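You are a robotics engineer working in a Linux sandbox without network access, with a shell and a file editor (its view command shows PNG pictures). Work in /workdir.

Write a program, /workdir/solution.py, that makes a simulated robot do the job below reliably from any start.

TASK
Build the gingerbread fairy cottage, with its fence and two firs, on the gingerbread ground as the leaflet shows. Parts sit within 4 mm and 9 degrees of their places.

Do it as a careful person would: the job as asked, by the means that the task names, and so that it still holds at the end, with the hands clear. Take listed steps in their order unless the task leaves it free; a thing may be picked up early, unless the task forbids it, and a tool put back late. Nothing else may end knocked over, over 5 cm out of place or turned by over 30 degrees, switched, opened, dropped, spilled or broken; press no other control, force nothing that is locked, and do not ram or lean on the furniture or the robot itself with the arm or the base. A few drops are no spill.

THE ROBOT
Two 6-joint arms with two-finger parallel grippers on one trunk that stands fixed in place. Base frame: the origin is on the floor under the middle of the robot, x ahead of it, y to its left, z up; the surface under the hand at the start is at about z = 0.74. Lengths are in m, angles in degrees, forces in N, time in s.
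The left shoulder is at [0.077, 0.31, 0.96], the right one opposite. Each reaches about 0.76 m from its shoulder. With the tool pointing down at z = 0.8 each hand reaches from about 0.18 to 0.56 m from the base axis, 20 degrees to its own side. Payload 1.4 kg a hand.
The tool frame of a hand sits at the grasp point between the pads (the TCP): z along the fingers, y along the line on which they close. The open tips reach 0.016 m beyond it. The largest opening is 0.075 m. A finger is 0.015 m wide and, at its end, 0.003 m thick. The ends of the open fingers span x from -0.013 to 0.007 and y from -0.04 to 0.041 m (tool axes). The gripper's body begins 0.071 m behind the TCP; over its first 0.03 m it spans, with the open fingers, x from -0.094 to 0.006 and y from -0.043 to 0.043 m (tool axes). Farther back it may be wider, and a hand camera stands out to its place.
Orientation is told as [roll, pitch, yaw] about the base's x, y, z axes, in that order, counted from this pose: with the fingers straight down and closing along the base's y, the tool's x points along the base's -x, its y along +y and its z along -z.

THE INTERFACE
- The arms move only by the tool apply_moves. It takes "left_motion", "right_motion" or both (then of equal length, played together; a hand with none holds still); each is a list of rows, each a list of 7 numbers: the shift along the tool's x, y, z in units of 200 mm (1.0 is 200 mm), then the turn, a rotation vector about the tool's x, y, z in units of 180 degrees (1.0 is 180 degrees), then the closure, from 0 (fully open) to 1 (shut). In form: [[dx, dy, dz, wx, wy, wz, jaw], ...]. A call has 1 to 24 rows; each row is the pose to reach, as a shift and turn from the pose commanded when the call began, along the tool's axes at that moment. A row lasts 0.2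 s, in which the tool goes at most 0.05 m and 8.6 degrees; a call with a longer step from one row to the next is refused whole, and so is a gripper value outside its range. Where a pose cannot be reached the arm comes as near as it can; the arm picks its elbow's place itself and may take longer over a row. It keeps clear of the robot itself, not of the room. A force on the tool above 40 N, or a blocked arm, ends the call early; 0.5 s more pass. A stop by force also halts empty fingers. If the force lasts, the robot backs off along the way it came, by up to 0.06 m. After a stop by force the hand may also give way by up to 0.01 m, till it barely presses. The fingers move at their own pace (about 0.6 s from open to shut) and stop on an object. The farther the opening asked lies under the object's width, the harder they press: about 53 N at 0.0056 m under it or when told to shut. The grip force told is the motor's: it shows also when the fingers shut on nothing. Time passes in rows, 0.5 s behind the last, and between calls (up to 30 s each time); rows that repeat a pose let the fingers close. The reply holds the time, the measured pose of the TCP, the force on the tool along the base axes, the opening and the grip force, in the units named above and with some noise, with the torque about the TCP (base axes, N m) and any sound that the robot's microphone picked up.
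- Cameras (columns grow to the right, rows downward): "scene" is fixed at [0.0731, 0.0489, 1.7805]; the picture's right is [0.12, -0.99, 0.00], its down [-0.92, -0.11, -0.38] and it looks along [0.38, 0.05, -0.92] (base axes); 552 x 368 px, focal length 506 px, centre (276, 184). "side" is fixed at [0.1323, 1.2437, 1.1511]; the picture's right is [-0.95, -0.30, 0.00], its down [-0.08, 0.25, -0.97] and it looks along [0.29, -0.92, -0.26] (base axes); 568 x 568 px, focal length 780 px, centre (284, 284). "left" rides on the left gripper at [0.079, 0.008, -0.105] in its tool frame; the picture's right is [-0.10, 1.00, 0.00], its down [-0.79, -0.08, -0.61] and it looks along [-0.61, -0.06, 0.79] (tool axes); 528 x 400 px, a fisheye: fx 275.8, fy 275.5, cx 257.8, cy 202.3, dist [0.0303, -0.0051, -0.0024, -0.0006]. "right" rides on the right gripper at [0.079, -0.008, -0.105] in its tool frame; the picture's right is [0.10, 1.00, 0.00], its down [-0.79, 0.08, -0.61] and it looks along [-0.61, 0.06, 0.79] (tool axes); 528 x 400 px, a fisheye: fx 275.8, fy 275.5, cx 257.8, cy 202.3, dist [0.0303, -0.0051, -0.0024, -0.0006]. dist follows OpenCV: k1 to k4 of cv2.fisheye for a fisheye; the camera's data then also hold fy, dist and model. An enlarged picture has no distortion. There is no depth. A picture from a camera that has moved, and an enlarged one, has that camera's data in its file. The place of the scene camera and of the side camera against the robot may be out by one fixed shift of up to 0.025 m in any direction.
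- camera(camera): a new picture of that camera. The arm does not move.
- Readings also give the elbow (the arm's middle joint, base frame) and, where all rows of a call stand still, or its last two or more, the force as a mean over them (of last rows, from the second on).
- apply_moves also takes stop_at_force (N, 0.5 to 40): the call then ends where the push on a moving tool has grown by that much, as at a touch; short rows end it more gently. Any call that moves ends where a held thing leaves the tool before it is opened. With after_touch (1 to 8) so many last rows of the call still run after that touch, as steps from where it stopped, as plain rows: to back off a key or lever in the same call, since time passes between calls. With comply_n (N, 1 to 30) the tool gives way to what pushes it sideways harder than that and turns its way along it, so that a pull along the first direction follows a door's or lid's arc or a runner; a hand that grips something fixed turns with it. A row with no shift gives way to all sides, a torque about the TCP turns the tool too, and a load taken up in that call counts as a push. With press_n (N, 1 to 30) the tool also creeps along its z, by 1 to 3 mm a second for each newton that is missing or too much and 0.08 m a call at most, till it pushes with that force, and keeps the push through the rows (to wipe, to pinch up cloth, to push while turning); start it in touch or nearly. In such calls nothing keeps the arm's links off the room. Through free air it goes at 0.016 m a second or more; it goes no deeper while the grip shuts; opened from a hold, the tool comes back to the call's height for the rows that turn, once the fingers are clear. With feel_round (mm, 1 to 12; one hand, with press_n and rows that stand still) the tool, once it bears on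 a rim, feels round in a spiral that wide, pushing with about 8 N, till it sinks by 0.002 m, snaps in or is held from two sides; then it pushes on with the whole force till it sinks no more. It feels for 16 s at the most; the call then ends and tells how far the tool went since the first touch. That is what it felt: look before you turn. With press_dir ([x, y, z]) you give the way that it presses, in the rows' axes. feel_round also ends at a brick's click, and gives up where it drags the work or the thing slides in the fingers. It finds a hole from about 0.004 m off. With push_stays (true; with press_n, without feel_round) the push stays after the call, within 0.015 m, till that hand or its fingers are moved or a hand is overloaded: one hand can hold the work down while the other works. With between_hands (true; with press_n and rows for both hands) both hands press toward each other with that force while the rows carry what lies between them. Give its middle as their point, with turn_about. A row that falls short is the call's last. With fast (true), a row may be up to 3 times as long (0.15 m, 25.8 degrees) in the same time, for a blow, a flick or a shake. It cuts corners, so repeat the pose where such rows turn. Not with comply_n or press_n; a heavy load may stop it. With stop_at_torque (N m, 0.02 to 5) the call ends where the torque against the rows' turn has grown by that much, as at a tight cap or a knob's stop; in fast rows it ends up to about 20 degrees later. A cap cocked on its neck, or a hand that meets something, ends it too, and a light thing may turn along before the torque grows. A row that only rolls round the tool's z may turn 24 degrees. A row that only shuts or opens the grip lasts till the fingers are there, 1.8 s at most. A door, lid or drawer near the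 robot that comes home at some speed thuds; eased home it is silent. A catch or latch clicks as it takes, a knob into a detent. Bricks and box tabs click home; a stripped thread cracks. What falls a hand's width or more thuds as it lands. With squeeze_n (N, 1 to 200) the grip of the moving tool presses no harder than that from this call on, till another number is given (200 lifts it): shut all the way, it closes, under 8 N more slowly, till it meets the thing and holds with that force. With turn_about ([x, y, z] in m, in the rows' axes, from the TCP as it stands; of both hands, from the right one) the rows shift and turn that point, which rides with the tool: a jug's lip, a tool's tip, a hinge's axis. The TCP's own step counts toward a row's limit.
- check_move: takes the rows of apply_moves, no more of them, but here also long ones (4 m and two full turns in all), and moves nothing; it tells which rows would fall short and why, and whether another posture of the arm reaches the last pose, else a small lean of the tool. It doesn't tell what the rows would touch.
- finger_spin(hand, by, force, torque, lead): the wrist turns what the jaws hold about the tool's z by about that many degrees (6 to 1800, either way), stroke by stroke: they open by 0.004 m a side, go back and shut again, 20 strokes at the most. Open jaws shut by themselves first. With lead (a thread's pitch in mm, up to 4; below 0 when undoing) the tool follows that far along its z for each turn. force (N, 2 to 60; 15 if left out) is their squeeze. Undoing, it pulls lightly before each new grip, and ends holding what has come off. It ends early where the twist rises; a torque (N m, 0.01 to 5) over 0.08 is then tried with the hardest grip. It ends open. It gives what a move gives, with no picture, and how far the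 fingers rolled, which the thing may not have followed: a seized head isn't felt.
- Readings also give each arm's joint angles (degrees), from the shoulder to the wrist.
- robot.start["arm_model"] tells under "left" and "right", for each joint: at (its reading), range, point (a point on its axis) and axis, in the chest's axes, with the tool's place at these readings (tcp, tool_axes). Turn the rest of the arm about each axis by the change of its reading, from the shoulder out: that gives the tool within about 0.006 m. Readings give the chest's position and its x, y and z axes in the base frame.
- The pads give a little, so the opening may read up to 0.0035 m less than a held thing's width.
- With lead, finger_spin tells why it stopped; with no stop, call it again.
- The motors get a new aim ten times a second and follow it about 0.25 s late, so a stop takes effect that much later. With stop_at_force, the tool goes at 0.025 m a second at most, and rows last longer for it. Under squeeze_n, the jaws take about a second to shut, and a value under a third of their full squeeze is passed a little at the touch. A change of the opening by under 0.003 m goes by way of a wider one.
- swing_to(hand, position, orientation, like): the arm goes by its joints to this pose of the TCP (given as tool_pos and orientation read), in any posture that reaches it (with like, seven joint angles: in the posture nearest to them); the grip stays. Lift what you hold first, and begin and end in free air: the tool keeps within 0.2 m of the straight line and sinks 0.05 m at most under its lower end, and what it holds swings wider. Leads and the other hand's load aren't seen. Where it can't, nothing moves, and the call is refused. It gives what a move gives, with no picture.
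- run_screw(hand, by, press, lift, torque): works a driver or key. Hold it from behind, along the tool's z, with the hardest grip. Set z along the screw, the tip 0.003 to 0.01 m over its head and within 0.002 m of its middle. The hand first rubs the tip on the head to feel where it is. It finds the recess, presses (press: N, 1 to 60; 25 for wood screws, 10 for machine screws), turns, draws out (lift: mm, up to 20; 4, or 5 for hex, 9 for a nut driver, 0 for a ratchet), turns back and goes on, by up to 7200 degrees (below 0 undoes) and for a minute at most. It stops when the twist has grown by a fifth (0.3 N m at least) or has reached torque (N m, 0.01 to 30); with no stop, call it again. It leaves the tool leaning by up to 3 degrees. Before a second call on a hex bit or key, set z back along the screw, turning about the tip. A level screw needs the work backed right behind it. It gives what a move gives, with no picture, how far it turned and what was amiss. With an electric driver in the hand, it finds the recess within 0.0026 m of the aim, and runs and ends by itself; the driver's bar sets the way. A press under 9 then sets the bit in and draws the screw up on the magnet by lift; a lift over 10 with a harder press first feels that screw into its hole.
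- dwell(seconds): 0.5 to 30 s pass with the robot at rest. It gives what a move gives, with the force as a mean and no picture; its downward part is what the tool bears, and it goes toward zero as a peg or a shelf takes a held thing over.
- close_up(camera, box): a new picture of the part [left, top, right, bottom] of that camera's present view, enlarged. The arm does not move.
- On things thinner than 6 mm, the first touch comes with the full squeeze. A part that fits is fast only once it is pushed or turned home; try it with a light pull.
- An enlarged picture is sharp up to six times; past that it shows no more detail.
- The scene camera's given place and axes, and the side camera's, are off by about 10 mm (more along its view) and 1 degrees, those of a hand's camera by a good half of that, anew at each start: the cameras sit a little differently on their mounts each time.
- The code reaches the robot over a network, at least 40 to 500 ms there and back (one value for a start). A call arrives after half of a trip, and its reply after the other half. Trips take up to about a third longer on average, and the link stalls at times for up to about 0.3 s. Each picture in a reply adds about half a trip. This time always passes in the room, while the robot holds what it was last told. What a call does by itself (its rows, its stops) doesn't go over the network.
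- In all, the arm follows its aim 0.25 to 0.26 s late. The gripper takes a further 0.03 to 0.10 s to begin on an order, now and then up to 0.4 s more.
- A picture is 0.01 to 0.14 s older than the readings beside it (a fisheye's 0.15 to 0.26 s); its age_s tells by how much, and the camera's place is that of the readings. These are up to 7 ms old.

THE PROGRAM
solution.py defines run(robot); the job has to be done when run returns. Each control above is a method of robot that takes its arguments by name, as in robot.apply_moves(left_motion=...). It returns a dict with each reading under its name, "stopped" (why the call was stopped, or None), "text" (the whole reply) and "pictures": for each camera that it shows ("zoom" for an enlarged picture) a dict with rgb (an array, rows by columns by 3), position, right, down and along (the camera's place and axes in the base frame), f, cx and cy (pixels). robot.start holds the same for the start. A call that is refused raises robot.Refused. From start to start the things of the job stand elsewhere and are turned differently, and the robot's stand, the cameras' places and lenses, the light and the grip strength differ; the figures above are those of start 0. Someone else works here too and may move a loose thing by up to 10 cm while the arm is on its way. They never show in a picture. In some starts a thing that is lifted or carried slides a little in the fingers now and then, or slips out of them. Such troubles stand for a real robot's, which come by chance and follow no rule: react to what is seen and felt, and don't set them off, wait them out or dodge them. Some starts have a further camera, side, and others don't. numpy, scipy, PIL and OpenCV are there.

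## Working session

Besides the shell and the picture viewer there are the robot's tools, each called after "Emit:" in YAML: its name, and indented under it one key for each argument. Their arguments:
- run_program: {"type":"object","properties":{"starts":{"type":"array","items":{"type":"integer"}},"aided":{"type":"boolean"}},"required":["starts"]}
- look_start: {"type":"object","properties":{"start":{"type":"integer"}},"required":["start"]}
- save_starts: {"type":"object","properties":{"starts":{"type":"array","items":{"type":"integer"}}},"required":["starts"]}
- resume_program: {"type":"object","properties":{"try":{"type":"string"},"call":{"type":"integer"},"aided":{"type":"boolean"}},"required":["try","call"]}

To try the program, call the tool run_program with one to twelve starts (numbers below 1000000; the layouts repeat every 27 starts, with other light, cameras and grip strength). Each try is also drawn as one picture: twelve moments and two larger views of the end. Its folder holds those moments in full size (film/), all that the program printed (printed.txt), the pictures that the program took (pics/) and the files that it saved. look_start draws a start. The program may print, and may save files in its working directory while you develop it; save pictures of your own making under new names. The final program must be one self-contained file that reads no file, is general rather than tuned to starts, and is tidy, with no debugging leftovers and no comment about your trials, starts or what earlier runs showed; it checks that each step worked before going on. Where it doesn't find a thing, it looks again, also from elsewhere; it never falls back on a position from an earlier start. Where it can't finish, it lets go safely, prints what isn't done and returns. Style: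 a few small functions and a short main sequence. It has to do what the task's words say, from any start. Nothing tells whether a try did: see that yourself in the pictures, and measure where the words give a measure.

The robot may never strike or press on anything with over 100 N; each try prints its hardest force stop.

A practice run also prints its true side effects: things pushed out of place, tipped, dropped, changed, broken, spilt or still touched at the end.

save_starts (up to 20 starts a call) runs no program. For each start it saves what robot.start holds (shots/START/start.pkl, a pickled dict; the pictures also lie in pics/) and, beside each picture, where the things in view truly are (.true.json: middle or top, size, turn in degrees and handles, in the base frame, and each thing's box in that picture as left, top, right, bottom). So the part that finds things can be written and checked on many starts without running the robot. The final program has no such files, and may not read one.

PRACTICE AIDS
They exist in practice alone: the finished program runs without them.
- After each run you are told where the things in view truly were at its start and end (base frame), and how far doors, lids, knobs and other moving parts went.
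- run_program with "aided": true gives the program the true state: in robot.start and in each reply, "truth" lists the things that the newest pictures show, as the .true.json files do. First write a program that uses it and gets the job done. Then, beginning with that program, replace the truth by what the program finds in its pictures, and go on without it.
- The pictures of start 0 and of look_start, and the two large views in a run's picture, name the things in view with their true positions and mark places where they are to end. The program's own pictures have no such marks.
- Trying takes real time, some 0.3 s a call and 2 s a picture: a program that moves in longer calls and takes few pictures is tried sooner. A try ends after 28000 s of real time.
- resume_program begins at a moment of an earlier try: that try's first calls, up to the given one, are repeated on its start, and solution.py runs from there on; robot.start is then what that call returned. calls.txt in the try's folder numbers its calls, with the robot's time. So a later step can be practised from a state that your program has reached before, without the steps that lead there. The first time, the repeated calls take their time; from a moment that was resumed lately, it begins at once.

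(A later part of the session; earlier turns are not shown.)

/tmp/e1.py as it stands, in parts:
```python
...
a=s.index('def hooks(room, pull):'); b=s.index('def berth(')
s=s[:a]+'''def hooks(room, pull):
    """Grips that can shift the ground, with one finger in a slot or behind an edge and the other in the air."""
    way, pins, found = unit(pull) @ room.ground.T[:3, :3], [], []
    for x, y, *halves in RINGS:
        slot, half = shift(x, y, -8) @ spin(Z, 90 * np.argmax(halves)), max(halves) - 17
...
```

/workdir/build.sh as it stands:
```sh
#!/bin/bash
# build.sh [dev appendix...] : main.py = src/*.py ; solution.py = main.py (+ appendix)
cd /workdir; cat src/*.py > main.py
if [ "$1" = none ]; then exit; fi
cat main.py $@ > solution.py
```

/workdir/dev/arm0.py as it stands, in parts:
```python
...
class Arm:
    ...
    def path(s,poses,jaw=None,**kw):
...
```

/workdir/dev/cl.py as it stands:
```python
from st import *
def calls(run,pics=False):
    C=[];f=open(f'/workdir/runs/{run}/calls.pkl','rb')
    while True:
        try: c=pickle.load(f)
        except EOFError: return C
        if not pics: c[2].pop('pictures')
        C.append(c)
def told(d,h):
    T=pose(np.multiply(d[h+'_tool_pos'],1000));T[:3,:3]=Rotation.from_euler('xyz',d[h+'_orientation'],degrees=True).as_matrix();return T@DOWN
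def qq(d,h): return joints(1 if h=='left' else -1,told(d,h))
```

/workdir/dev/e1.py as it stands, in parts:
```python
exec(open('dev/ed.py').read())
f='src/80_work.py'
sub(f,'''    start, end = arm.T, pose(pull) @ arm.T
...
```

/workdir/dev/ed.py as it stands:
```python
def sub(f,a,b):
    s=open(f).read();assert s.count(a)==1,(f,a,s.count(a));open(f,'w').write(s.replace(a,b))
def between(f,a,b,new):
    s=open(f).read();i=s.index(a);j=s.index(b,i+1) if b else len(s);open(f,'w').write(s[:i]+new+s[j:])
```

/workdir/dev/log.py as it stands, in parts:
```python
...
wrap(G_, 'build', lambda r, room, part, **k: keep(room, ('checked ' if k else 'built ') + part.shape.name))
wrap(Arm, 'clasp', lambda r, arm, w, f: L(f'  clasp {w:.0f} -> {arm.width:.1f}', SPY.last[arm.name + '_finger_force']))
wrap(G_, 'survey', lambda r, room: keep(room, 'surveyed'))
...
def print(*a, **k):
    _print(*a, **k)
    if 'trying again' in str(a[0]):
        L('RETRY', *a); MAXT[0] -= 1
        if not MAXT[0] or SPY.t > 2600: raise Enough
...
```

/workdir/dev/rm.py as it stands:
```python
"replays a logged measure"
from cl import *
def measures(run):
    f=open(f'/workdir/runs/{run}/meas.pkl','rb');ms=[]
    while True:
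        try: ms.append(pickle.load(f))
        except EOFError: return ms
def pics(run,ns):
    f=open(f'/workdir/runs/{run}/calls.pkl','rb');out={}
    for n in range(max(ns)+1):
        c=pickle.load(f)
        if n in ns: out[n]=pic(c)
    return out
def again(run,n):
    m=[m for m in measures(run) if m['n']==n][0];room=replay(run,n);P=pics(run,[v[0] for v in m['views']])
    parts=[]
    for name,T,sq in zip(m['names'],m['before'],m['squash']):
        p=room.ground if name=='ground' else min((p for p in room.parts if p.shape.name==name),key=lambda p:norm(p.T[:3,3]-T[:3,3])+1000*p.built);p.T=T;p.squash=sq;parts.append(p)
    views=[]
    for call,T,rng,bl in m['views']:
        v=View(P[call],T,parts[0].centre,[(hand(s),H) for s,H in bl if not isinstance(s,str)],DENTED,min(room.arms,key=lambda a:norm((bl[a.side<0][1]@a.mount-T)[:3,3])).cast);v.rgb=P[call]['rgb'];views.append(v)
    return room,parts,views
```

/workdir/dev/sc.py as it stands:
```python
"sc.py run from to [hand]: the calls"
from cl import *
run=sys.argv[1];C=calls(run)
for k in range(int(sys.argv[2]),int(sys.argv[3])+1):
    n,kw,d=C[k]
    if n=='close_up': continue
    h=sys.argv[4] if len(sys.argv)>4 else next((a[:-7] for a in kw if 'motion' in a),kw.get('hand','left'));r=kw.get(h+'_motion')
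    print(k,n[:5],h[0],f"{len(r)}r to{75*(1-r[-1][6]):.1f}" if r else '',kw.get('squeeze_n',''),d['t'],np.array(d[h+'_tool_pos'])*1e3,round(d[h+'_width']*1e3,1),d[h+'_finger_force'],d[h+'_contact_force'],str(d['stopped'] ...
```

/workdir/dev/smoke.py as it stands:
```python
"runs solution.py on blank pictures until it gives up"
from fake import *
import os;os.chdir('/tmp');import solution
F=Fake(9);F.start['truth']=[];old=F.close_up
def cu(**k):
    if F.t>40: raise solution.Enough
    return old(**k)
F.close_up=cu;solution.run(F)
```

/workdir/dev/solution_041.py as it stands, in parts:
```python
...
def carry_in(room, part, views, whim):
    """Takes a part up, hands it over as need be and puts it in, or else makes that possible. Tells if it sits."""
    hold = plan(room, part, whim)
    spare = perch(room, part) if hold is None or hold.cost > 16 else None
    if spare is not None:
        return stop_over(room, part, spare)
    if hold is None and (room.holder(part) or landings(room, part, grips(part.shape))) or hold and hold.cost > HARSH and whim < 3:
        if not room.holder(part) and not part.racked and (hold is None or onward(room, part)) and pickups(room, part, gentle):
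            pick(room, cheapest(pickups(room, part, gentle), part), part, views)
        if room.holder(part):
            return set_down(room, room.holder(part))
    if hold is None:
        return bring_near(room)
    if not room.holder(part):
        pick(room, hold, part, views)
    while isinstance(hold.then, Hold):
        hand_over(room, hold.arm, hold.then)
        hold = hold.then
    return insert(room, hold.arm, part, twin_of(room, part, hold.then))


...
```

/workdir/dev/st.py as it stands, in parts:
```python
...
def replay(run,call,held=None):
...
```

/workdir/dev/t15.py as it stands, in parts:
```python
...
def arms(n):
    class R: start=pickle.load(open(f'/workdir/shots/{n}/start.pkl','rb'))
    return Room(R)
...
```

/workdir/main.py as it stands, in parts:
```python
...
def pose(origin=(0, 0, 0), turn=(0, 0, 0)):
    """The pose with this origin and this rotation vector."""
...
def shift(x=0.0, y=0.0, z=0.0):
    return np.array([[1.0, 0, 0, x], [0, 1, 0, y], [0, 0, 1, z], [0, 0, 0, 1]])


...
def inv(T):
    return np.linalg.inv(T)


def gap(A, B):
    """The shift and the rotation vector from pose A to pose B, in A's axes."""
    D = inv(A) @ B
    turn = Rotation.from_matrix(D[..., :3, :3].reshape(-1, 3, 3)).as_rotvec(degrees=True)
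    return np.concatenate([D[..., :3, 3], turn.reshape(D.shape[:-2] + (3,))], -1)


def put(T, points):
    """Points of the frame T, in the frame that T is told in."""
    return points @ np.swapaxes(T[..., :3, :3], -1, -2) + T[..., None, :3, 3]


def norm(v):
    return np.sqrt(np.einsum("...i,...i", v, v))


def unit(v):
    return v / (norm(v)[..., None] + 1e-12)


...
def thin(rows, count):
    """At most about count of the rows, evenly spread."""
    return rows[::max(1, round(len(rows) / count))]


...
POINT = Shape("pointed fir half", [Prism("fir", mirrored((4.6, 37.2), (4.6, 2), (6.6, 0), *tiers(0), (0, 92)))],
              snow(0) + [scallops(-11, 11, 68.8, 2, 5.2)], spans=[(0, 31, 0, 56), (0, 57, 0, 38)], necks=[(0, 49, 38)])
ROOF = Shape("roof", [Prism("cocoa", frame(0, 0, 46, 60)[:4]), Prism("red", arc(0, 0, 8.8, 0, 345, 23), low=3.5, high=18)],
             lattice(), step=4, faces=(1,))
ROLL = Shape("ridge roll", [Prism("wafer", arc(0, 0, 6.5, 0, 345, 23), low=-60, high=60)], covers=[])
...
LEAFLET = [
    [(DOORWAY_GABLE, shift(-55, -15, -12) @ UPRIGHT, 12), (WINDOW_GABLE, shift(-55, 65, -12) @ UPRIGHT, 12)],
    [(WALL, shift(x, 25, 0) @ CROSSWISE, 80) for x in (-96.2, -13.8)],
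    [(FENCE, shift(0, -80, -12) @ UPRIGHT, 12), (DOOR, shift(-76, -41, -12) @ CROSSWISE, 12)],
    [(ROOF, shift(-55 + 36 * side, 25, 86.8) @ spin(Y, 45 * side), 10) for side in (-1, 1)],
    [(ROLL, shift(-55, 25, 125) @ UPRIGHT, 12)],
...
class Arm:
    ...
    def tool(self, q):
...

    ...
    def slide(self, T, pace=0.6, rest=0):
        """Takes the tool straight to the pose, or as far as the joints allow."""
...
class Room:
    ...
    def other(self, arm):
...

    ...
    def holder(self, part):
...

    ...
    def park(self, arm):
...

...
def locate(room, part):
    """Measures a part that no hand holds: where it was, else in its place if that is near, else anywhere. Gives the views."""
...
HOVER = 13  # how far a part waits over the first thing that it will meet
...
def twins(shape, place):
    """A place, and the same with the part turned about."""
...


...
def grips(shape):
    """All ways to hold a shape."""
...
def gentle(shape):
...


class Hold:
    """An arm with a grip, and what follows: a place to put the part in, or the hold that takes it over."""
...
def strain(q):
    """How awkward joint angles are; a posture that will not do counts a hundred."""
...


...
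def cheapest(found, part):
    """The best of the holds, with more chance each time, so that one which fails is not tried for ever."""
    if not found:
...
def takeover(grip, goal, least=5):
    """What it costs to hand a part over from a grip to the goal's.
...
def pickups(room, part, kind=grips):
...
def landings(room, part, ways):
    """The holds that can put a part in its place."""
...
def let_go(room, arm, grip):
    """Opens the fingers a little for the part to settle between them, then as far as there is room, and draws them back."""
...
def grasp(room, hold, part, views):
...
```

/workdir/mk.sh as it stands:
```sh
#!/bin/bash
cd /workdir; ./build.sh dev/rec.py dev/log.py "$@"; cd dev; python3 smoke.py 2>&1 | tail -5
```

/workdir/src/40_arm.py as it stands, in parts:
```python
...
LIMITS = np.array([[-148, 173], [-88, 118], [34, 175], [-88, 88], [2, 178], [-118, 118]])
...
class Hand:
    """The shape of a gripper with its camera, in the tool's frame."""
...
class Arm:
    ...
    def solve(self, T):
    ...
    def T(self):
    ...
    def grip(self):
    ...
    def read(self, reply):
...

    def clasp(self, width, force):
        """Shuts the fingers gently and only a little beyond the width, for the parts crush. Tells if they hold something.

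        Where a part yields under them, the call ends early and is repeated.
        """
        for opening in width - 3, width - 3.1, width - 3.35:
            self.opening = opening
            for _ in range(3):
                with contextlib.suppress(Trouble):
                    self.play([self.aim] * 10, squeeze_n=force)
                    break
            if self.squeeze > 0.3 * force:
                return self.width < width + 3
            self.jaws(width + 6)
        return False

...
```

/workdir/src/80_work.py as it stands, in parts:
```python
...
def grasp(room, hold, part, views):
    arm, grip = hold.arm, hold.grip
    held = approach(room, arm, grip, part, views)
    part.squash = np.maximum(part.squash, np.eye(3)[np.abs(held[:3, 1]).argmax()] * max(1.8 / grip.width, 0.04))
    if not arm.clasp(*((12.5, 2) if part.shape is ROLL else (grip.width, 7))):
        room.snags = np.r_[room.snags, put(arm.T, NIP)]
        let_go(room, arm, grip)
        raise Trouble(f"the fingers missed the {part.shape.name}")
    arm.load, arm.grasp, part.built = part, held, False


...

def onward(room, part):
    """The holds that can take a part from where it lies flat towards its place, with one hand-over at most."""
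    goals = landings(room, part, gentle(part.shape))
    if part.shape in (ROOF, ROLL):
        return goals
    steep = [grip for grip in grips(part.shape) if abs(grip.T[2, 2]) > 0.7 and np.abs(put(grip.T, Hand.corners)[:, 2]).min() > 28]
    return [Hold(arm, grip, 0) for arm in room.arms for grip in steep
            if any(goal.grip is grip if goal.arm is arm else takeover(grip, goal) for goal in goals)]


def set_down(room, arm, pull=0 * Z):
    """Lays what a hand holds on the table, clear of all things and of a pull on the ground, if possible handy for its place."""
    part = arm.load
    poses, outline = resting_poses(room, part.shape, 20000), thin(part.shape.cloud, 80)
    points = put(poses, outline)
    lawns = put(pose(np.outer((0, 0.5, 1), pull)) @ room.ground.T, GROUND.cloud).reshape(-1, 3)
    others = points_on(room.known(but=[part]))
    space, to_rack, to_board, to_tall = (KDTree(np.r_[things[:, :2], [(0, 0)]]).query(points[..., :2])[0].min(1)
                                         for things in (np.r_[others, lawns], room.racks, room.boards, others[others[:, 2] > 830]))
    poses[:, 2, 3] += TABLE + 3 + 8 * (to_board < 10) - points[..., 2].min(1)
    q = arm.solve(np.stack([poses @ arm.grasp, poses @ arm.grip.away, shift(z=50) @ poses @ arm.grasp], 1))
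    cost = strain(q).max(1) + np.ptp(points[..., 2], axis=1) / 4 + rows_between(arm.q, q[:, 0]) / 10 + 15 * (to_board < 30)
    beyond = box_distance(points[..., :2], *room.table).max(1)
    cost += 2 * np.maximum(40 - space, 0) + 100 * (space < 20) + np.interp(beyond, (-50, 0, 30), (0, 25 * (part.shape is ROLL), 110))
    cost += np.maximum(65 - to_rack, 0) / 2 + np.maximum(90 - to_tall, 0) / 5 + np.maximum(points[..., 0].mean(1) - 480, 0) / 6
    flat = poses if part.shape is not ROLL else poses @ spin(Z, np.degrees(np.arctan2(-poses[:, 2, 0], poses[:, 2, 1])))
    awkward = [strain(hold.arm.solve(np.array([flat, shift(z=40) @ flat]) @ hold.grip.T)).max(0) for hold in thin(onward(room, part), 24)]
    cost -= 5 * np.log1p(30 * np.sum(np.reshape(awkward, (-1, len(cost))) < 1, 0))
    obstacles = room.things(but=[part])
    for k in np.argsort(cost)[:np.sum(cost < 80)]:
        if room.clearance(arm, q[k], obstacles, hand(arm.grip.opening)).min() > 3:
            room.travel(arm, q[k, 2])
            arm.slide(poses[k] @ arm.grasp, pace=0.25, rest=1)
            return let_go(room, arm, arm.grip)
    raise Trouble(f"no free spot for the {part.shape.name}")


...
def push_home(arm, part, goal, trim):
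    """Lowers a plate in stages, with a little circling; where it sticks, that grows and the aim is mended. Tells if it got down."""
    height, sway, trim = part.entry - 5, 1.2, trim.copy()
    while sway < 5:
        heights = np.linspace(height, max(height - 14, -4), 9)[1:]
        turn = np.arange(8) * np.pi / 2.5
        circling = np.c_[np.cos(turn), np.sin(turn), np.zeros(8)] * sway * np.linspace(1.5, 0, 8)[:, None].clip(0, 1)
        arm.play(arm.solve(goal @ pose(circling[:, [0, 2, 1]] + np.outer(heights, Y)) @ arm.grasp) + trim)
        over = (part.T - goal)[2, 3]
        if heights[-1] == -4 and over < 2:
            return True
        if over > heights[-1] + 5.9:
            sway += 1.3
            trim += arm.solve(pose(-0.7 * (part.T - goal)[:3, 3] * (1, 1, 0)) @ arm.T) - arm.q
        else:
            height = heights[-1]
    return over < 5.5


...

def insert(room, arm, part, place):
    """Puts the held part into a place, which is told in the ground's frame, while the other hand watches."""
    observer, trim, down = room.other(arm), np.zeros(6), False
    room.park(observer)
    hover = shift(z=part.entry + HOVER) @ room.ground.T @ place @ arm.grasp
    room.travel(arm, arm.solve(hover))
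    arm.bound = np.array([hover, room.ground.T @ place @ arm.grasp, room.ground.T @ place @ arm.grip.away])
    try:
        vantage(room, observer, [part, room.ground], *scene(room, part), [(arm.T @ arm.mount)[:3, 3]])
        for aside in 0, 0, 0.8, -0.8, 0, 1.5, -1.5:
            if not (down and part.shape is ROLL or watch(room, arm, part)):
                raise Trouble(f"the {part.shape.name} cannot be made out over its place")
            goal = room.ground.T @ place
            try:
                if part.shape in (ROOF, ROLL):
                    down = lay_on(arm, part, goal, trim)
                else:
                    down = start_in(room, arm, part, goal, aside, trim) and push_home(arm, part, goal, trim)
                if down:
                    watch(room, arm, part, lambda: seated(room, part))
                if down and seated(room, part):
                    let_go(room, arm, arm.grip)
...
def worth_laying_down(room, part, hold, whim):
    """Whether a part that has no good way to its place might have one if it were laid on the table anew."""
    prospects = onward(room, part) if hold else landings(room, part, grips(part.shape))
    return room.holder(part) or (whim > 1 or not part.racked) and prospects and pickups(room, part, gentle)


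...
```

```bash
cd /workdir; ./lk 058_start219 675 684 "." 200; ./lk 058_start219 813 822 "." 200; cd dev; python3 sc.py 058_start219 676 682 right;  python3 sc.py 058_start219 814 828 right; python3 - <<'EOF'
from cl import *
C=calls('058_start219')
for k in (677,678,681,682,815,816,819,820):
    d=C[k][2]
    print(k,d.get('right_joint angles'))
EOF
```

```text
 675 1269 clasp 38 -> 37.8 5.6
 680 1279 measure True [679, 680] pointed fir half [0.57 0.79] moved [0.7 3.3 0.3 -5.1 0.4 -0.1] ground [0.57 0.73] moved [-0.3 -4.2 0.7 0 0 -0.2]
 681 1281 start_in TROUBLE the right arm is at the end of its reach
 682 1282 carry_in TROUBLE the right arm is at the end of its reach
 682 1282 RETRY the right arm is at the end of its reach; trying again
 684 1285 measure True [684] ground [0.63] moved [0.6 1.5 1.4 0 0 0.5]
 684 1285 plan pointed fir half right w39 tips [-0.7 46.8 4.5] z [0 -0.97 0.23] cost 52.0; left w7 tips [7.6 5.5 0.] z [-0.87 -0.5 0.] cost 45.4; right w38 tips [0 50.1 3.4] z [0 -0.95 0.31] cost 4.5;
 684 1285 plan pointed fir half 
 813 1547 clasp 38 -> 38.1 5.7
 818 1554 measure True [817, 818] pointed fir half [0.68 0.82] moved [-1.2 -2.2 0.8 2.4 0.1 -3.1] ground [0.65 0.74] moved [0.6 0.2 -1.6 0 0 0.]
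 819 1556 start_in TROUBLE the right arm is at the end of its reach
 820 1558 carry_in TROUBLE the right arm is at the end of its reach
 820 1558 RETRY the right arm is at the end of its reach; trying again
 822 1560 measure True [822] ground [0.59] moved [0.5 -0.3 -0.8 0 0.1 0.]
 822 1560 plan pointed fir half right w39 tips [1.1 48.6 -4.9] z [0.05 -0.96 -0.27] cost 51.0; left w7 tips [7.6 5.5 0.] z [-0.87 -0.5 0.] cost 44.9; right w38 tips [0 50.1 3.4] z [0 -0.95 0.31] cost 
676 apply r 5r to35.0  1270.9 [ 540.1 -235.8  837.1] 37.8 5.1 [1.4, 0.5, -1.4]  
677 apply r 12r to35.0  1274.0 [446.   40.2 916.8] 37.8 5.0 [3.6, 2.7, 0.9]  
678 apply r   1279.1 [445.6  39.7 916. ] 37.8 5.4 [1.2, 0.8, 1.0]  
681 apply r 3r to35.0  1280.9 [447.8  36.9 916.3] 37.8 5.5 [-2.3, -2.0, -1.4]  
682 apply r 4r to35.0  1282.3 [447.9  37.3 917.2] 37.8 4.6 [-2.3, -1.3, -0.6]  
814 apply r 5r to35.0  1548.9 [ 547.3 -133.7  837. ] 38.1 5.8 [-5.7, -2.5, -1.4]  
815 apply r 7r to35.0  1551.0 [446.2  35.  915.8] 37.8 4.9 [-5.3, -5.1, -2.9]  
816 apply r   1554.5 [446.2  35.  916. ] 37.8 5.1 [-1.5, -1.6, -0.9]  
819 apply r 3r to35.0  1556.2 [447.4  35.3 915.1] 37.8 4.9 [-5.3, -5.5, -1.5]  
820 apply r 4r to35.0  1557.6 [446.7  34.5 911. ] 37.8 5.4 [0.1, 1.0, -0.1]  
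821 apply r   1560.2 [446.7  34.6 911. ] 37.8 5.3 [0.6, 1.3, 0.5]  
823 apply r 13r to35.0  1569.2 [545.7 119.4 857.5] 37.8 5.3 [3.3, 1.4, 0.5]  
824 apply r 7r to35.0  1571.3 [544.8 119.1 805.9] 37.8 5.4 [-5.9, -3.6, 2.1]  
825 apply r 1r to35.0  1572.3 [547.6 120.7 808.6] 37.8 5.6 [4.8, 2.7, -1.8]  
826 apply r 4r to43.3  1574.0 [548.5 121.3 809.4] 42.9 0.0 [0.1, -0.1, 0.8]  
827 apply r 1r to45.0  1575.3 [547.9 120.9 808.1] 45.1 0.0 [1.5, 0.3, 0.1]  
828 apply r 5r to45.0  1577.0 [538.6  97.7 822.4] 45.1 0.0 [1.1, 0.6, -1.1]  
677 [41.6, 52.9, 0.0, 41.9, 67.6, 96.7, 23.6]
678 [41.6, 52.9, 0.0, 42.0, 67.5, 96.7, 23.5]
681 [40.7, 58.0, 0.0, 32.0, 74.7, 95.2, 23.5]
682 [40.7, 58.5, 0.0, 30.9, 75.3, 95.2, 23.5]
815 [41.1, 51.6, 0.0, 44.4, 66.4, 96.6, 23.3]
816 [41.1, 51.6, 0.0, 44.5, 66.3, 96.6, 23.3]
819 [41.4, 57.9, 0.0, 32.6, 74.6, 97.8, 23.2]
820 [41.4, 57.6, 0.0, 34.1, 73.7, 97.7, 23.2]
```

```bash
cd /workdir; cat > /tmp/e.py <<'EOF'
exec(open('dev/ed.py').read())
W='src/80_work.py';A='src/40_arm.py'
between(A,'    def clasp(','            for _ in range(3):\n                with contextlib','''    def clasp(self, width, force, bites):
        """Shuts the fingers gently and only by a small bite beyond the width, for the parts crush. Tells if they hold something.

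        Where a part yields under them, the call ends early and is repeated.
        """
        for bite in bites:
            self.opening = width - bite
''')
sub(W,"arm.clasp(*((12.5, 2) if part.shape is ROLL else (grip.width, 7)))","arm.clasp(*((12.3, 2, (1.3, 1.7, 2.4, 3.1)) if part.shape is ROLL else (grip.width, 7, (3, 3.1, 3.35))))")
sub(W,"arm.solve(goal @ pose(circling[:, [0, 2, 1]] + np.outer(heights, Y)) @ arm.grasp)","arm.solve(pose(np.outer(heights, Z)) @ goal @ pose(circling[:, [0, 2, 1]]) @ arm.grasp)")
sub(W,"def insert(",'''def within_reach(arm, part, goal):
    """The goal for a held part, leaning a little towards the shoulder where the arm is too short to hold it straight."""
    towards = unit(((60, 300 * arm.side, 0) - goal[:3, 3]) * (1, 1, 0))
    goals = goal @ pose(turn=np.outer((0, 1, 2, 3, 3.8), np.cross(Z, towards) @ goal[:3, :3]))
    elbows = arm.solve(shift(z=part.entry + HOVER) @ goals @ arm.grasp)[:, 2]
    return goals[np.argmax(np.minimum(elbows, LIMITS[2, 0] + 3))]


def insert(''')
sub(W,"            goal = room.ground.T @ place\n","            goal = within_reach(arm, part, room.ground.T @ place)\n")
sub(W,"""    return room.holder(part) or (whim > 1 or not part.racked) and prospects and pickups(room, part, gentle)""",
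"""    if room.holder(part):
        return prospects or not hold
    return (whim > 1 or not part.racked) and prospects and pickups(room, part, gentle)""")
between(W,'def onward(','def set_down(','''def from_above(room, shape):
    """The holds that can take up a plate that lies flat."""
    steep = [grip for grip in grips(shape) if abs(grip.T[2, 2]) > 0.7 and np.abs(put(grip.T, Hand.corners)[:, 2]).min() > 28]
    return [Hold(arm, grip, 0) for arm in room.arms for grip in steep]


def onward(room, part):
    """The holds that can take a part from where it lies flat towards its place, with one hand-over at most."""
    goals = landings(room, part, gentle(part.shape))
    if part.shape in (ROOF, ROLL):
        return goals
    return [hold for hold in from_above(room, part.shape)
            if any(goal.grip is hold.grip if goal.arm is hold.arm else takeover(hold.grip, goal) for goal in goals)]


''')
sub(W,"""    awkward = [strain(hold.arm.solve(np.array([flat, shift(z=40) @ flat]) @ hold.grip.T)).max(0) for hold in thin(onward(room, part), 24)]""",
"""    takers = thin(onward(room, part) or from_above(room, part.shape), 24)
    awkward = [strain(hold.arm.solve(np.array([flat, shift(z=40) @ flat]) @ hold.grip.T)).max(0) for hold in takers]""")
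EOF
python3 /tmp/e.py; ./mk.sh; cat dev/cl.py | head -40; cd dev; timeout 100 python3 - <<'EOF'
from rm import *
for n in (680,818):
    m=[m for m in measures('058_start219') if m['n']==n][0]
    room=replay('058_start219',n); arm=room.arms[1]
    C=calls('058_start219'); arm.load=None; arm.read(C[n-2][2])
    part=[p for p in room.parts if p.shape is POINT][-1]
    arm.grasp=inv(m['after'][0])@arm.T; G=m['after'][1]
    goal=min((G@t for st in LEAFLET for s,pl,_ in st if s is POINT for t in twins(s,pl)),key=lambda T:norm(gap(T,m['after'][0])))
    g=within_reach(arm,part,goal)
    print(gap(goal,g).round(1),[arm.solve(shift(z=85)@T@arm.grasp).round(1) for T in (goal,g)])
print(len(from_above(room,ROLL)),len(from_above(room,POINT)),len(onward(room,part)), thin([],24))
EOF
```

```text
end t=47 calls=17 cpu=1 built=0 
from st import *
def calls(run,pics=False):
    C=[];f=open(f'/workdir/runs/{run}/calls.pkl','rb')
    while True:
        try: c=pickle.load(f)
        except EOFError: return C
        if not pics: c[2].pop('pictures')
        C.append(c)
def told(d,h):
    T=pose(np.multiply(d[h+'_tool_pos'],1000));T[:3,:3]=Rotation.from_euler('xyz',d[h+'_orientation'],degrees=True).as_matrix();return T@DOWN
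def qq(d,h): return joints(1 if h=='left' else -1,told(d,h))
[ 0.   0.   0.  -1.8  0.   0.9] [array([40.2, 63.6, 21.9, 81.9, 94.1, 23.1]), array([40.2, 55.5, 37.8, 72.2, 94.1, 23.2])]
[ 0.  -0.   0.   1.8  0.  -0.9] [array([41.8, 59.8, 29.1, 77.6, 98.3, 23.3]), array([41.8, 53.6, 41.2, 69.8, 98.3, 23.3])]
60 80 0 []
```

```bash
cd /workdir; cat > dev/exp_roll.py <<'EOF'
def bring_near(room): pass
def assemble(room):
    roll = next(p for p in room.parts if p.shape is ROLL)
    for k in range(4):
        try:
            views = locate(room, roll); hold = cheapest(pickups(room, roll), roll); arm = hold.arm
            room.park(room.other(arm)); grasp(room, hold, roll, views); T = arm.tool(arm.aim); a = (arm.opening, arm.width, arm.squeeze)
            arm.slide(shift(z=60) @ T); arm.slide(shift(z=2) @ T, pace=0.25)
            print(np.round(a, 1), round(arm.width, 1), arm.squeeze)
            let_go(room, arm, arm.grip)
        except Trouble as t: print(t)
EOF
./mk.sh dev/exp_roll.py
```

```text
end t=47 calls=17 cpu=1 built=0 
```

Emit:
run_program:
  starts: [220,222,225,217]
  aided: true

```text
start 220: the program ran to its end; ended at 178 s after 95 calls; force stops 0; side effects: hut ridge is still touched; picture: runs/059_start220/film.png
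truly, at the start (base frame, m): gingerbread ground middle [0.522, 0.049, 0.751], turned -90.0 degrees; doorway gable middle [0.659, 0.393, 0.811], turned -84.0 degrees; window gable middle [0.709, 0.398, 0.811], turned -84.0 degrees; cottage door middle [0.503, -0.226, 0.775], turned -79.0 degrees; cottage fence middle [0.521, -0.321, 0.771], turned -79.0 degrees; cottage wall middle [0.555, 0.383, 0.776], turned -84.0 degrees; forked fir half middle [0.554, -0.226, 0.788], turned -79.0 degrees; pointed fir half middle [0.603, -0.217, 0.792], turned -79.0 degrees; cottage wall middle [0.605, 0.388, 0.776], turned -84.0 degrees; forked fir half middle [0.573, -0.329, 0.788], turned -79.0 degrees; pointed fir half middle [0.623, -0.319, 0.792], turned -79.0 degrees; cottage roof middle [0.382, 0.487, 0.76], turned 64.0 degrees; cottage roof middle [0.388, 0.295, 0.76], turned 0.0 degrees; wafer ridge roll middle [0.354, -0.015, 0.746], turned 0.0 degrees; marble roof board middle [0.388, 0.37, 0.744], turned -90.0 degrees; moss brownie middle [0.438, -0.48, 0.758], turned -90.0 degrees
truly, at the end (base frame, m): gingerbread ground middle [0.522, 0.049, 0.751], turned -90.0 degrees; doorway gable middle [0.659, 0.393, 0.811], turned -84.0 degrees; window gable middle [0.709, 0.398, 0.811], turned -84.0 degrees; cottage door middle [0.503, -0.226, 0.775], turned -79.0 degrees; cottage fence middle [0.521, -0.321, 0.771], turned -79.0 degrees; cottage wall middle [0.555, 0.383, 0.776], turned -84.0 degrees; forked fir half middle [0.554, -0.226, 0.788], turned -79.0 degrees; pointed fir half middle [0.603, -0.217, 0.792], turned -79.0 degrees; cottage wall middle [0.605, 0.388, 0.776], turned -84.0 degrees; forked fir half middle [0.573, -0.329, 0.788], turned -79.0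 degrees; pointed fir half middle [0.623, -0.319, 0.792], turned -79.0 degrees; cottage roof middle [0.382, 0.487, 0.76], turned 64.0 degrees; cottage roof middle [0.388, 0.295, 0.76], turned 0.0 degrees; wafer ridge roll middle [0.354, -0.015, 0.746], turned -1.0 degrees; marble wafer board middle [0.398, -0.23, 0.748], turned -90.0 degrees; fir drying rack middle [0.564, -0.278, 0.749], turned -79.0 degrees
Traceback (most recent call last):
  File "solution.py", line 2276, in run
    try: _run(SPY)
         ~~~~^^^^^
  File "solution.py", line 2163, in run
    assemble(room)
    ~~~~~~~~^^^^^^
  File "solution.py", line 2298, in assemble
    room.park(room.other(arm)); grasp(room, hold, roll, views); T = arm.tool(arm.aim); a = (arm.opening, arm.width, arm.squeeze)
                                ~~~~~^^^^^^^^^^^^^^^^^^^^^^^^^
  File "solution.py", line 1602, in grasp
    if not arm.clasp(*((12.3, 2, (1.3, 1.7, 2.4, 3.1)) if part.shape is ROLL else (grip.width, 7, (3, 3.1, 3.35)))):
           ~~~~~~~~~^^^^^^^^^^^^^^^^^^^^^^^^^^^^^^^^^^^^^^^^^^^^^^^^^^^^^^^^^^^^^^^^^^^^^^^^^^^^^^^^^^^^^^^^^^^^^^^
  File "solution.py", line 2206, in new
    after(r, *a, **k); return r
    ~~~~~^^^^^^^^^^^^
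TypeError: <lambda>() takes 4 positional arguments but 5 were given
end t=177 calls=95 cpu=19 built=0

start 222: the program ran to its end; ended at 150 s after 83 calls; force stops 0; side effects: hut ridge is still touched; picture: runs/059_start222/film.png
truly, at the start (base frame, m): gingerbread ground middle [0.402, 0.057, 0.751], turned -165.0 degrees; doorway gable middle [0.501, 0.368, 0.811], turned -77.0 degrees; window gable middle [0.55, 0.38, 0.811], turned -77.0 degrees; cottage door middle [0.429, -0.195, 0.775], turned -74.0 degrees; cottage fence middle [0.456, -0.288, 0.771], turned -74.0 degrees; cottage wall middle [0.4, 0.344, 0.776], turned -77.0 degrees; forked fir half middle [0.479, -0.19, 0.788], turned -74.0 degrees; pointed fir half middle [0.527, -0.176, 0.792], turned -74.0 degrees; cottage wall middle [0.448, 0.356, 0.776], turned -77.0 degrees; forked fir half middle [0.509, -0.29, 0.788], turned -74.0 degrees; pointed fir half middle [0.557, -0.276, 0.792], turned -74.0 degrees; cottage roof middle [0.266, 0.437, 0.76], turned 2.0 degrees; cottage roof middle [0.27, 0.287, 0.76], turned 2.0 degrees; wafer ridge roll middle [0.364, -0.176, 0.747], turned -172.0 degrees; moss brownie middle [0.338, -0.48, 0.758], turned -90.0 degrees; marble roof board middle [0.268, 0.362, 0.744], turned -88.0 degrees
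truly, at the end (base frame, m): gingerbread ground middle [0.402, 0.057, 0.751], turned -165.0 degrees; doorway gable middle [0.501, 0.368, 0.811], turned -77.0 degrees; window gable middle [0.55, 0.38, 0.811], turned -77.0 degrees; cottage door middle [0.429, -0.195, 0.775], turned -74.0 degrees; cottage fence middle [0.456, -0.288, 0.771], turned -74.0 degrees; cottage wall middle [0.4, 0.344, 0.776], turned -77.0 degrees; forked fir half middle [0.479, -0.19, 0.788], turned -74.0 degrees; pointed fir half middle [0.527, -0.176, 0.792], turned -74.0 degrees; cottage wall middle [0.448, 0.356, 0.776], turned -77.0 degrees; forked fir half middle [0.509, -0.29, 0.788], turned -74.0 degrees; pointed fir half middle [0.557, -0.276, 0.792], turned -74.0 degrees; cottage roof middle [0.266, 0.437, 0.76], turned 2.0 degrees; cottage roof middle [0.27, 0.287, 0.76], turned 2.0 degrees; wafer ridge roll middle [0.364, -0.176, 0.746], turned -172.0 degrees; marble wafer board middle [0.298, -0.23, 0.748], turned -90.0 degrees; fir drying rack middle [0.494, -0.24, 0.749], turned -74.0 degrees
Traceback (most recent call last):
  File "solution.py", line 2276, in run
    try: _run(SPY)
         ~~~~^^^^^
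  File "solution.py", line 2163, in run
    assemble(room)
    ~~~~~~~~^^^^^^
  File "solution.py", line 2298, in assemble
    room.park(room.other(arm)); grasp(room, hold, roll, views); T = arm.tool(arm.aim); a = (arm.opening, arm.width, arm.squeeze)
                                ~~~~~^^^^^^^^^^^^^^^^^^^^^^^^^
  File "solution.py", line 1602, in grasp
    if not arm.clasp(*((12.3, 2, (1.3, 1.7, 2.4, 3.1)) if part.shape is ROLL else (grip.width, 7, (3, 3.1, 3.35)))):
           ~~~~~~~~~^^^^^^^^^^^^^^^^^^^^^^^^^^^^^^^^^^^^^^^^^^^^^^^^^^^^^^^^^^^^^^^^^^^^^^^^^^^^^^^^^^^^^^^^^^^^^^^
  File "solution.py", line 2206, in new
    after(r, *a, **k); return r
    ~~~~~^^^^^^^^^^^^
TypeError: <lambda>() takes 4 positional arguments but 5 were given
end t=150 calls=83 cpu=17 built=0

start 225: the program ran to its end; ended at 185 s after 91 calls; force stops 0; side effects: hut ridge is still touched; picture: runs/059_start225/film.png
truly, at the start (base frame, m): gingerbread ground middle [0.359, -0.022, 0.751], turned 11.0 degrees; doorway gable middle [0.487, 0.331, 0.811], turned -87.0 degrees; window gable middle [0.536, 0.333, 0.811], turned -87.0 degrees; cottage door middle [0.34, -0.245, 0.775], turned -98.0 degrees; cottage fence middle [0.327, -0.342, 0.771], turned -98.0 degrees; cottage wall middle [0.382, 0.326, 0.776], turned -87.0 degrees; forked fir half middle [0.389, -0.262, 0.788], turned -98.0 degrees; pointed fir half middle [0.438, -0.269, 0.792], turned -98.0 degrees; cottage wall middle [0.432, 0.328, 0.776], turned -87.0 degrees; forked fir half middle [0.375, -0.365, 0.788], turned -98.0 degrees; pointed fir half middle [0.424, -0.372, 0.792], turned -98.0 degrees; cottage roof middle [0.227, 0.378, 0.76], turned -111.0 degrees; cottage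 roof middle [0.232, 0.226, 0.76], turned 39.0 degrees; wafer ridge roll middle [0.529, -0.337, 0.746], turned -19.0 degrees; marble roof board middle [0.241, 0.284, 0.744], turned -89.0 degrees; marble wafer board middle [0.248, -0.28, 0.748], turned -90.0 degrees
truly, at the end (base frame, m): gingerbread ground middle [0.359, -0.022, 0.751], turned 11.0 degrees; doorway gable middle [0.487, 0.331, 0.811], turned -87.0 degrees; window gable middle [0.536, 0.333, 0.811], turned -87.0 degrees; cottage door middle [0.34, -0.245, 0.775], turned -98.0 degrees; cottage fence middle [0.327, -0.342, 0.771], turned -98.0 degrees; cottage wall middle [0.382, 0.326, 0.776], turned -87.0 degrees; forked fir half middle [0.389, -0.262, 0.788], turned -98.0 degrees; pointed fir half middle [0.438, -0.269, 0.792], turned -98.0 degrees; cottage wall middle [0.432, 0.328, 0.776], turned -87.0 degrees; forked fir half middle [0.375, -0.365, 0.788], turned -98.0 degrees; pointed fir half middle [0.424, -0.372, 0.792], turned -98.0 degrees; cottage roof middle [0.227, 0.378, 0.76], turned -111.0 degrees; cottage roof middle [0.232, 0.226, 0.76], turned 39.0 degrees; wafer ridge roll middle [0.529, -0.336, 0.747], turned -20.0 degrees; fir drying rack middle [0.382, -0.314, 0.749], turned -98.0 degrees; toadstool brownie middle [0.408, -0.53, 0.758], turned -90.0 degrees
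Traceback (most recent call last):
  File "solution.py", line 2276, in run
    try: _run(SPY)
         ~~~~^^^^^
  File "solution.py", line 2163, in run
    assemble(room)
    ~~~~~~~~^^^^^^
  File "solution.py", line 2298, in assemble
    room.park(room.other(arm)); grasp(room, hold, roll, views); T = arm.tool(arm.aim); a = (arm.opening, arm.width, arm.squeeze)
                                ~~~~~^^^^^^^^^^^^^^^^^^^^^^^^^
  File "solution.py", line 1602, in grasp
    if not arm.clasp(*((12.3, 2, (1.3, 1.7, 2.4, 3.1)) if part.shape is ROLL else (grip.width, 7, (3, 3.1, 3.35)))):
           ~~~~~~~~~^^^^^^^^^^^^^^^^^^^^^^^^^^^^^^^^^^^^^^^^^^^^^^^^^^^^^^^^^^^^^^^^^^^^^^^^^^^^^^^^^^^^^^^^^^^^^^^
  File "solution.py", line 2206, in new
    after(r, *a, **k); return r
    ~~~~~^^^^^^^^^^^^
TypeError: <lambda>() takes 4 positional arguments but 5 were given
end t=185 calls=91 cpu=19 built=0

start 217: the program ran to its end; ended at 180 s after 98 calls; force stops 0; side effects: hut ridge is still touched; picture: runs/059_start217/film.png
truly, at the start (base frame, m): gingerbread ground middle [0.528, 0.126, 0.751], turned -88.0 degrees; doorway gable middle [0.576, 0.446, 0.811], turned -83.0 degrees; window gable middle [0.625, 0.452, 0.811], turned -83.0 degrees; cottage door middle [0.454, -0.169, 0.775], turned -69.0 degrees; cottage fence middle [0.488, -0.26, 0.771], turned -69.0 degrees; cottage wall middle [0.472, 0.433, 0.776], turned -83.0 degrees; forked fir half middle [0.504, -0.161, 0.788], turned -69.0 degrees; pointed fir half middle [0.551, -0.143, 0.792], turned -69.0 degrees; cottage wall middle [0.521, 0.439, 0.776], turned -83.0 degrees; forked fir half middle [0.54, -0.258, 0.788], turned -69.0 degrees; pointed fir half middle [0.587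, -0.241, 0.792], turned -69.0 degrees; cottage roof middle [0.322, 0.551, 0.76], turned 102.0 degrees; cottage roof middle [0.331, 0.152, 0.752], turned -6.0 degrees; wafer ridge roll middle [0.366, -0.278, 0.754], turned -25.0 degrees; marble roof board middle [0.348, 0.456, 0.744], turned -86.0 degrees; moss brownie middle [0.388, -0.43, 0.758], turned -90.0 degrees
truly, at the end (base frame, m): gingerbread ground middle [0.528, 0.126, 0.751], turned -88.0 degrees; doorway gable middle [0.576, 0.446, 0.811], turned -83.0 degrees; window gable middle [0.625, 0.452, 0.811], turned -83.0 degrees; cottage door middle [0.454, -0.169, 0.775], turned -69.0 degrees; cottage fence middle [0.488, -0.26, 0.771], turned -69.0 degrees; cottage wall middle [0.472, 0.433, 0.776], turned -83.0 degrees; forked fir half middle [0.504, -0.161, 0.788], turned -69.0 degrees; pointed fir half middle [0.551, -0.143, 0.792], turned -69.0 degrees; cottage wall middle [0.521, 0.439, 0.776], turned -83.0 degrees; forked fir half middle [0.54, -0.258, 0.788], turned -69.0 degrees; pointed fir half middle [0.587, -0.241, 0.792], turned -69.0 degrees; cottage roof middle [0.322, 0.551, 0.76], turned 102.0 degrees; cottage roof middle [0.331, 0.152, 0.752], turned -6.0 degrees; wafer ridge roll middle [0.365, -0.278, 0.754], turned -25.0 degrees; marble wafer board middle [0.352, -0.205, 0.748], turned -88.0 degrees; moss brownie middle [0.388, -0.43, 0.758], turned -90.0 degrees
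truly, parts that move: green brownie box right front ear turns from 90 (shut) to 0 (open) degrees: -0 at the start, -0 to -0 on the way, -0 at the end
Traceback (most recent call last):
  File "solution.py", line 2276, in run
    try: _run(SPY)
         ~~~~^^^^^
  File "solution.py", line 2163, in run
    assemble(room)
    ~~~~~~~~^^^^^^
  File "solution.py", line 2298, in assemble
    room.park(room.other(arm)); grasp(room, hold, roll, views); T = arm.tool(arm.aim); a = (arm.opening, arm.width, arm.squeeze)
                                ~~~~~^^^^^^^^^^^^^^^^^^^^^^^^^
  File "solution.py", line 1602, in grasp
    if not arm.clasp(*((12.3, 2, (1.3, 1.7, 2.4, 3.1)) if part.shape is ROLL else (grip.width, 7, (3, 3.1, 3.35)))):
           ~~~~~~~~~^^^^^^^^^^^^^^^^^^^^^^^^^^^^^^^^^^^^^^^^^^^^^^^^^^^^^^^^^^^^^^^^^^^^^^^^^^^^^^^^^^^^^^^^^^^^^^^
  File "solution.py", line 2206, in new
    after(r, *a, **k); return r
    ~~~~~^^^^^^^^^^^^
TypeError: <lambda>() takes 4 positional arguments but 5 were given
end t=180 calls=98 cpu=19 built=0
```

```bash
cd /workdir; sed -i 's/lambda r, arm, w, f: L/lambda r, arm, w, f, b: L/' dev/log.py; cat > dev/rollw.py <<'EOF'
from cl import *
import glob,os
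for r in sorted(glob.glob(f'/workdir/runs/{sys.argv[1]}_*')):
    C=calls(os.path.basename(r));o=[]
    for k,(n,kw,d) in enumerate(C):
        if k and kw.get('squeeze_n')==2:
            h=next(a[:-7] for a in kw if 'motion' in a)
            o.append(f"{75*(1-kw[h+'_motion'][0][6]):.1f}>{d[h+'_width']*1e3:.1f}/{d[h+'_finger_force']}{'S' if d['stopped'] else ''}")
    print(r[-12:],*o)
EOF
(cd dev; python3 rollw.py 059); ./mk.sh dev/exp_roll.py
```

```text
059_start217 11.0>12.1/2.0
059_start220 11.0>11.1/2.2S 11.0>11.1/3.1
059_start222 11.0>11.3/2.2S 11.0>11.3/2.5
059_start225 11.0>11.0/3.5
end t=47 calls=17 cpu=1 built=0 
```

Emit:
run_program:
  starts: [220,222,225]
  aided: true

```text
start 220: the program ran to its end; ended at 272 s after 150 calls; force stops 0; side effects: none; picture: runs/060_start220/film.png
truly, at the start (base frame, m): gingerbread ground middle [0.522, 0.049, 0.751], turned -90.0 degrees; doorway gable middle [0.659, 0.393, 0.811], turned -84.0 degrees; window gable middle [0.709, 0.398, 0.811], turned -84.0 degrees; cottage door middle [0.503, -0.226, 0.775], turned -79.0 degrees; cottage fence middle [0.521, -0.321, 0.771], turned -79.0 degrees; cottage wall middle [0.555, 0.383, 0.776], turned -84.0 degrees; forked fir half middle [0.554, -0.226, 0.788], turned -79.0 degrees; pointed fir half middle [0.603, -0.217, 0.792], turned -79.0 degrees; cottage wall middle [0.605, 0.388, 0.776], turned -84.0 degrees; forked fir half middle [0.573, -0.329, 0.788], turned -79.0 degrees; pointed fir half middle [0.623, -0.319, 0.792], turned -79.0 degrees; cottage roof middle [0.382, 0.487, 0.76], turned 64.0 degrees; cottage roof middle [0.388, 0.295, 0.76], turned 0.0 degrees; wafer ridge roll middle [0.354, -0.015, 0.746],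 turned 0.0 degrees; marble roof board middle [0.388, 0.37, 0.744], turned -90.0 degrees; moss brownie middle [0.438, -0.48, 0.758], turned -90.0 degrees
truly, at the end (base frame, m): gingerbread ground middle [0.522, 0.049, 0.751], turned -90.0 degrees; doorway gable middle [0.659, 0.393, 0.811], turned -84.0 degrees; window gable middle [0.709, 0.398, 0.811], turned -84.0 degrees; cottage door middle [0.503, -0.226, 0.775], turned -79.0 degrees; cottage fence middle [0.521, -0.321, 0.771], turned -79.0 degrees; cottage wall middle [0.555, 0.383, 0.776], turned -84.0 degrees; forked fir half middle [0.554, -0.226, 0.788], turned -79.0 degrees; pointed fir half middle [0.603, -0.217, 0.792], turned -79.0 degrees; cottage wall middle [0.605, 0.388, 0.776], turned -84.0 degrees; forked fir half middle [0.573, -0.329, 0.788], turned -79.0 degrees; pointed fir half middle [0.623, -0.319, 0.792], turned -79.0 degrees; cottage roof middle [0.382, 0.487, 0.76], turned 64.0 degrees; cottage roof middle [0.388, 0.295, 0.76], turned 0.0 degrees; wafer ridge roll middle [0.356, -0.014, 0.746], turned 0.0 degrees; moss brownie middle [0.438, -0.48, 0.758], turned -90.0 degrees; marble roof board middle [0.388, 0.37, 0.744], turned -90.0 degrees
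[11.  10.7  3. ] 10.7 2.7
[11.  11.3  1.7] 11.3 1.5
[11.  11.3  1.9] 11.3 2.7
[11.  11.4  1.7] 11.4 1.5
end t=272 calls=150 cpu=20 built=0

start 222: the program ran to its end; ended at 238 s after 134 calls; force stops 0; side effects: none; picture: runs/060_start222/film.png
truly, at the start (base frame, m): gingerbread ground middle [0.402, 0.057, 0.751], turned -165.0 degrees; doorway gable middle [0.501, 0.368, 0.811], turned -77.0 degrees; window gable middle [0.55, 0.38, 0.811], turned -77.0 degrees; cottage door middle [0.429, -0.195, 0.775], turned -74.0 degrees; cottage fence middle [0.456, -0.288, 0.771], turned -74.0 degrees; cottage wall middle [0.4, 0.344, 0.776], turned -77.0 degrees; forked fir half middle [0.479, -0.19, 0.788], turned -74.0 degrees; pointed fir half middle [0.527, -0.176, 0.792], turned -74.0 degrees; cottage wall middle [0.448, 0.356, 0.776], turned -77.0 degrees; forked fir half middle [0.509, -0.29, 0.788], turned -74.0 degrees; pointed fir half middle [0.557, -0.276, 0.792], turned -74.0 degrees; cottage roof middle [0.266, 0.437, 0.76], turned 2.0 degrees; cottage roof middle [0.27, 0.287, 0.76], turned 2.0 degrees; wafer ridge roll middle [0.364, -0.176, 0.747], turned -172.0 degrees; moss brownie middle [0.338, -0.48, 0.758], turned -90.0 degrees; marble roof board middle [0.268, 0.362, 0.744], turned -88.0 degrees
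truly, at the end (base frame, m): gingerbread ground middle [0.402, 0.057, 0.751], turned -165.0 degrees; doorway gable middle [0.501, 0.368, 0.811], turned -77.0 degrees; window gable middle [0.55, 0.38, 0.811], turned -77.0 degrees; cottage door middle [0.437, -0.193, 0.775], turned -75.0 degrees; cottage fence middle [0.459, -0.288, 0.771], turned -75.0 degrees; cottage wall middle [0.4, 0.344, 0.776], turned -77.0 degrees; forked fir half middle [0.49, -0.19, 0.788], turned -75.0 degrees; pointed fir half middle [0.538, -0.177, 0.792], turned -75.0 degrees; cottage wall middle [0.448, 0.356, 0.776], turned -77.0 degrees; forked fir half middle [0.512, -0.291, 0.788], turned -75.0 degrees; pointed fir half middle [0.56, -0.279, 0.792], turned -75.0 degrees; cottage roof middle [0.266, 0.437, 0.76], turned 2.0 degrees; cottage roof middle [0.27, 0.287, 0.76], turned 2.0 degrees; wafer ridge roll middle [0.376, -0.174, 0.746], turned 8.0 degrees; moss brownie middle [0.338, -0.48, 0.758], turned -90.0 degrees; marble roof board middle [0.268, 0.362, 0.744], turned -88.0 degrees
the ridge roll slipped out of the right hand
the fingers missed the ridge roll
[10.6 11.2  1.8] 11.2 2.3
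[11.  10.7  1.3] 10.7 1.8
end t=238 calls=134 cpu=20 built=0

start 225: the program ran to its end; ended at 298 s after 152 calls; force stops 0; side effects: none; picture: runs/060_start225/film.png
truly, at the start (base frame, m): gingerbread ground middle [0.359, -0.022, 0.751], turned 11.0 degrees; doorway gable middle [0.487, 0.331, 0.811], turned -87.0 degrees; window gable middle [0.536, 0.333, 0.811], turned -87.0 degrees; cottage door middle [0.34, -0.245, 0.775], turned -98.0 degrees; cottage fence middle [0.327, -0.342, 0.771], turned -98.0 degrees; cottage wall middle [0.382, 0.326, 0.776], turned -87.0 degrees; forked fir half middle [0.389, -0.262, 0.788], turned -98.0 degrees; pointed fir half middle [0.438, -0.269, 0.792], turned -98.0 degrees; cottage wall middle [0.432, 0.328, 0.776], turned -87.0 degrees; forked fir half middle [0.375, -0.365, 0.788], turned -98.0 degrees; pointed fir half middle [0.424, -0.372, 0.792], turned -98.0 degrees; cottage roof middle [0.227, 0.378, 0.76], turned -111.0 degrees; cottage roof middle [0.232, 0.226, 0.76], turned 39.0 degrees; wafer ridge roll middle [0.529, -0.337, 0.746], turned -19.0 degrees; marble roof board middle [0.241, 0.284, 0.744], turned -89.0 degrees; marble wafer board middle [0.248, -0.28, 0.748], turned -90.0 degrees
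truly, at the end (base frame, m): gingerbread ground middle [0.359, -0.022, 0.751], turned 11.0 degrees; doorway gable middle [0.487, 0.331, 0.811], turned -87.0 degrees; window gable middle [0.536, 0.333, 0.811], turned -87.0 degrees; cottage door middle [0.34, -0.245, 0.775], turned -98.0 degrees; cottage fence middle [0.327, -0.342, 0.771], turned -98.0 degrees; cottage wall middle [0.382, 0.326, 0.776], turned -87.0 degrees; forked fir half middle [0.389, -0.262, 0.788], turned -98.0 degrees; pointed fir half middle [0.438, -0.269, 0.792], turned -98.0 degrees; cottage wall middle [0.432, 0.328, 0.776], turned -87.0 degrees; forked fir half middle [0.375, -0.365, 0.788], turned -98.0 degrees; pointed fir half middle [0.424, -0.372, 0.792], turned -98.0 degrees; cottage roof middle [0.227, 0.378, 0.76], turned -111.0 degrees; cottage roof middle [0.232, 0.226, 0.76], turned 39.0 degrees; wafer ridge roll middle [0.569, -0.43, 0.746], turned -20.0 degrees; moss brownie middle [0.288, -0.53, 0.758], turned -90.0 degrees; marble brownie board middle [0.348, -0.53, 0.744], turned -90.0 degrees
the ridge roll is no longer where it was
[11.  11.3  3.3] 11.3 3.1
[11.  11.6  1.4] 11.6 1.7
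[11.  11.7  1.6] 11.7 1.4
end t=298 calls=152 cpu=24 built=0
```

```bash
cd /workdir/dev; python3 rollw.py 060
```

```text
060_start220 11.0>13.7/0.0S 11.0>10.7/3.0 11.0>11.3/1.7 11.0>11.3/1.9 11.0>11.4/1.7
060_start222 11.0>12.1/2.2 11.0>11.0/0.0 10.6>10.6/0.1 9.9>9.6/0.0 9.2>8.7/0.0 11.0>14.0/0.1 10.6>11.2/1.8 11.0>10.7/1.3
060_start225 11.0>11.3/3.1S 11.0>11.3/3.3 11.0>11.6/1.4 11.0>14.1/0.0S 11.0>11.7/1.6
```

```bash
cd /workdir; ./mk.sh; cp solution.py dev/solution_061.py; cat build.sh mk.sh; head -5 runs/060_start222/calls.txt; wc -l main.py; python3 -m pyflakes main.py 2>&1 | head
```

```text
end t=47 calls=17 cpu=2 built=0 
#!/bin/bash
# build.sh [dev appendix...] : main.py = src/*.py ; solution.py = main.py (+ appendix)
cd /workdir; cat src/*.py > main.py
if [ "$1" = none ]; then exit; fi
cat main.py $@ > solution.py
#!/bin/bash
cd /workdir; ./build.sh dev/rec.py dev/log.py "$@"; cd dev; python3 smoke.py 2>&1 | tail -5
1 0.8 s swing_to
2 2.4 s apply_moves
3 3.2 s swing_to
4 4.8 s apply_moves
5 4.9 s camera
2170 main.py
python3.13: No module named pyflakes
```

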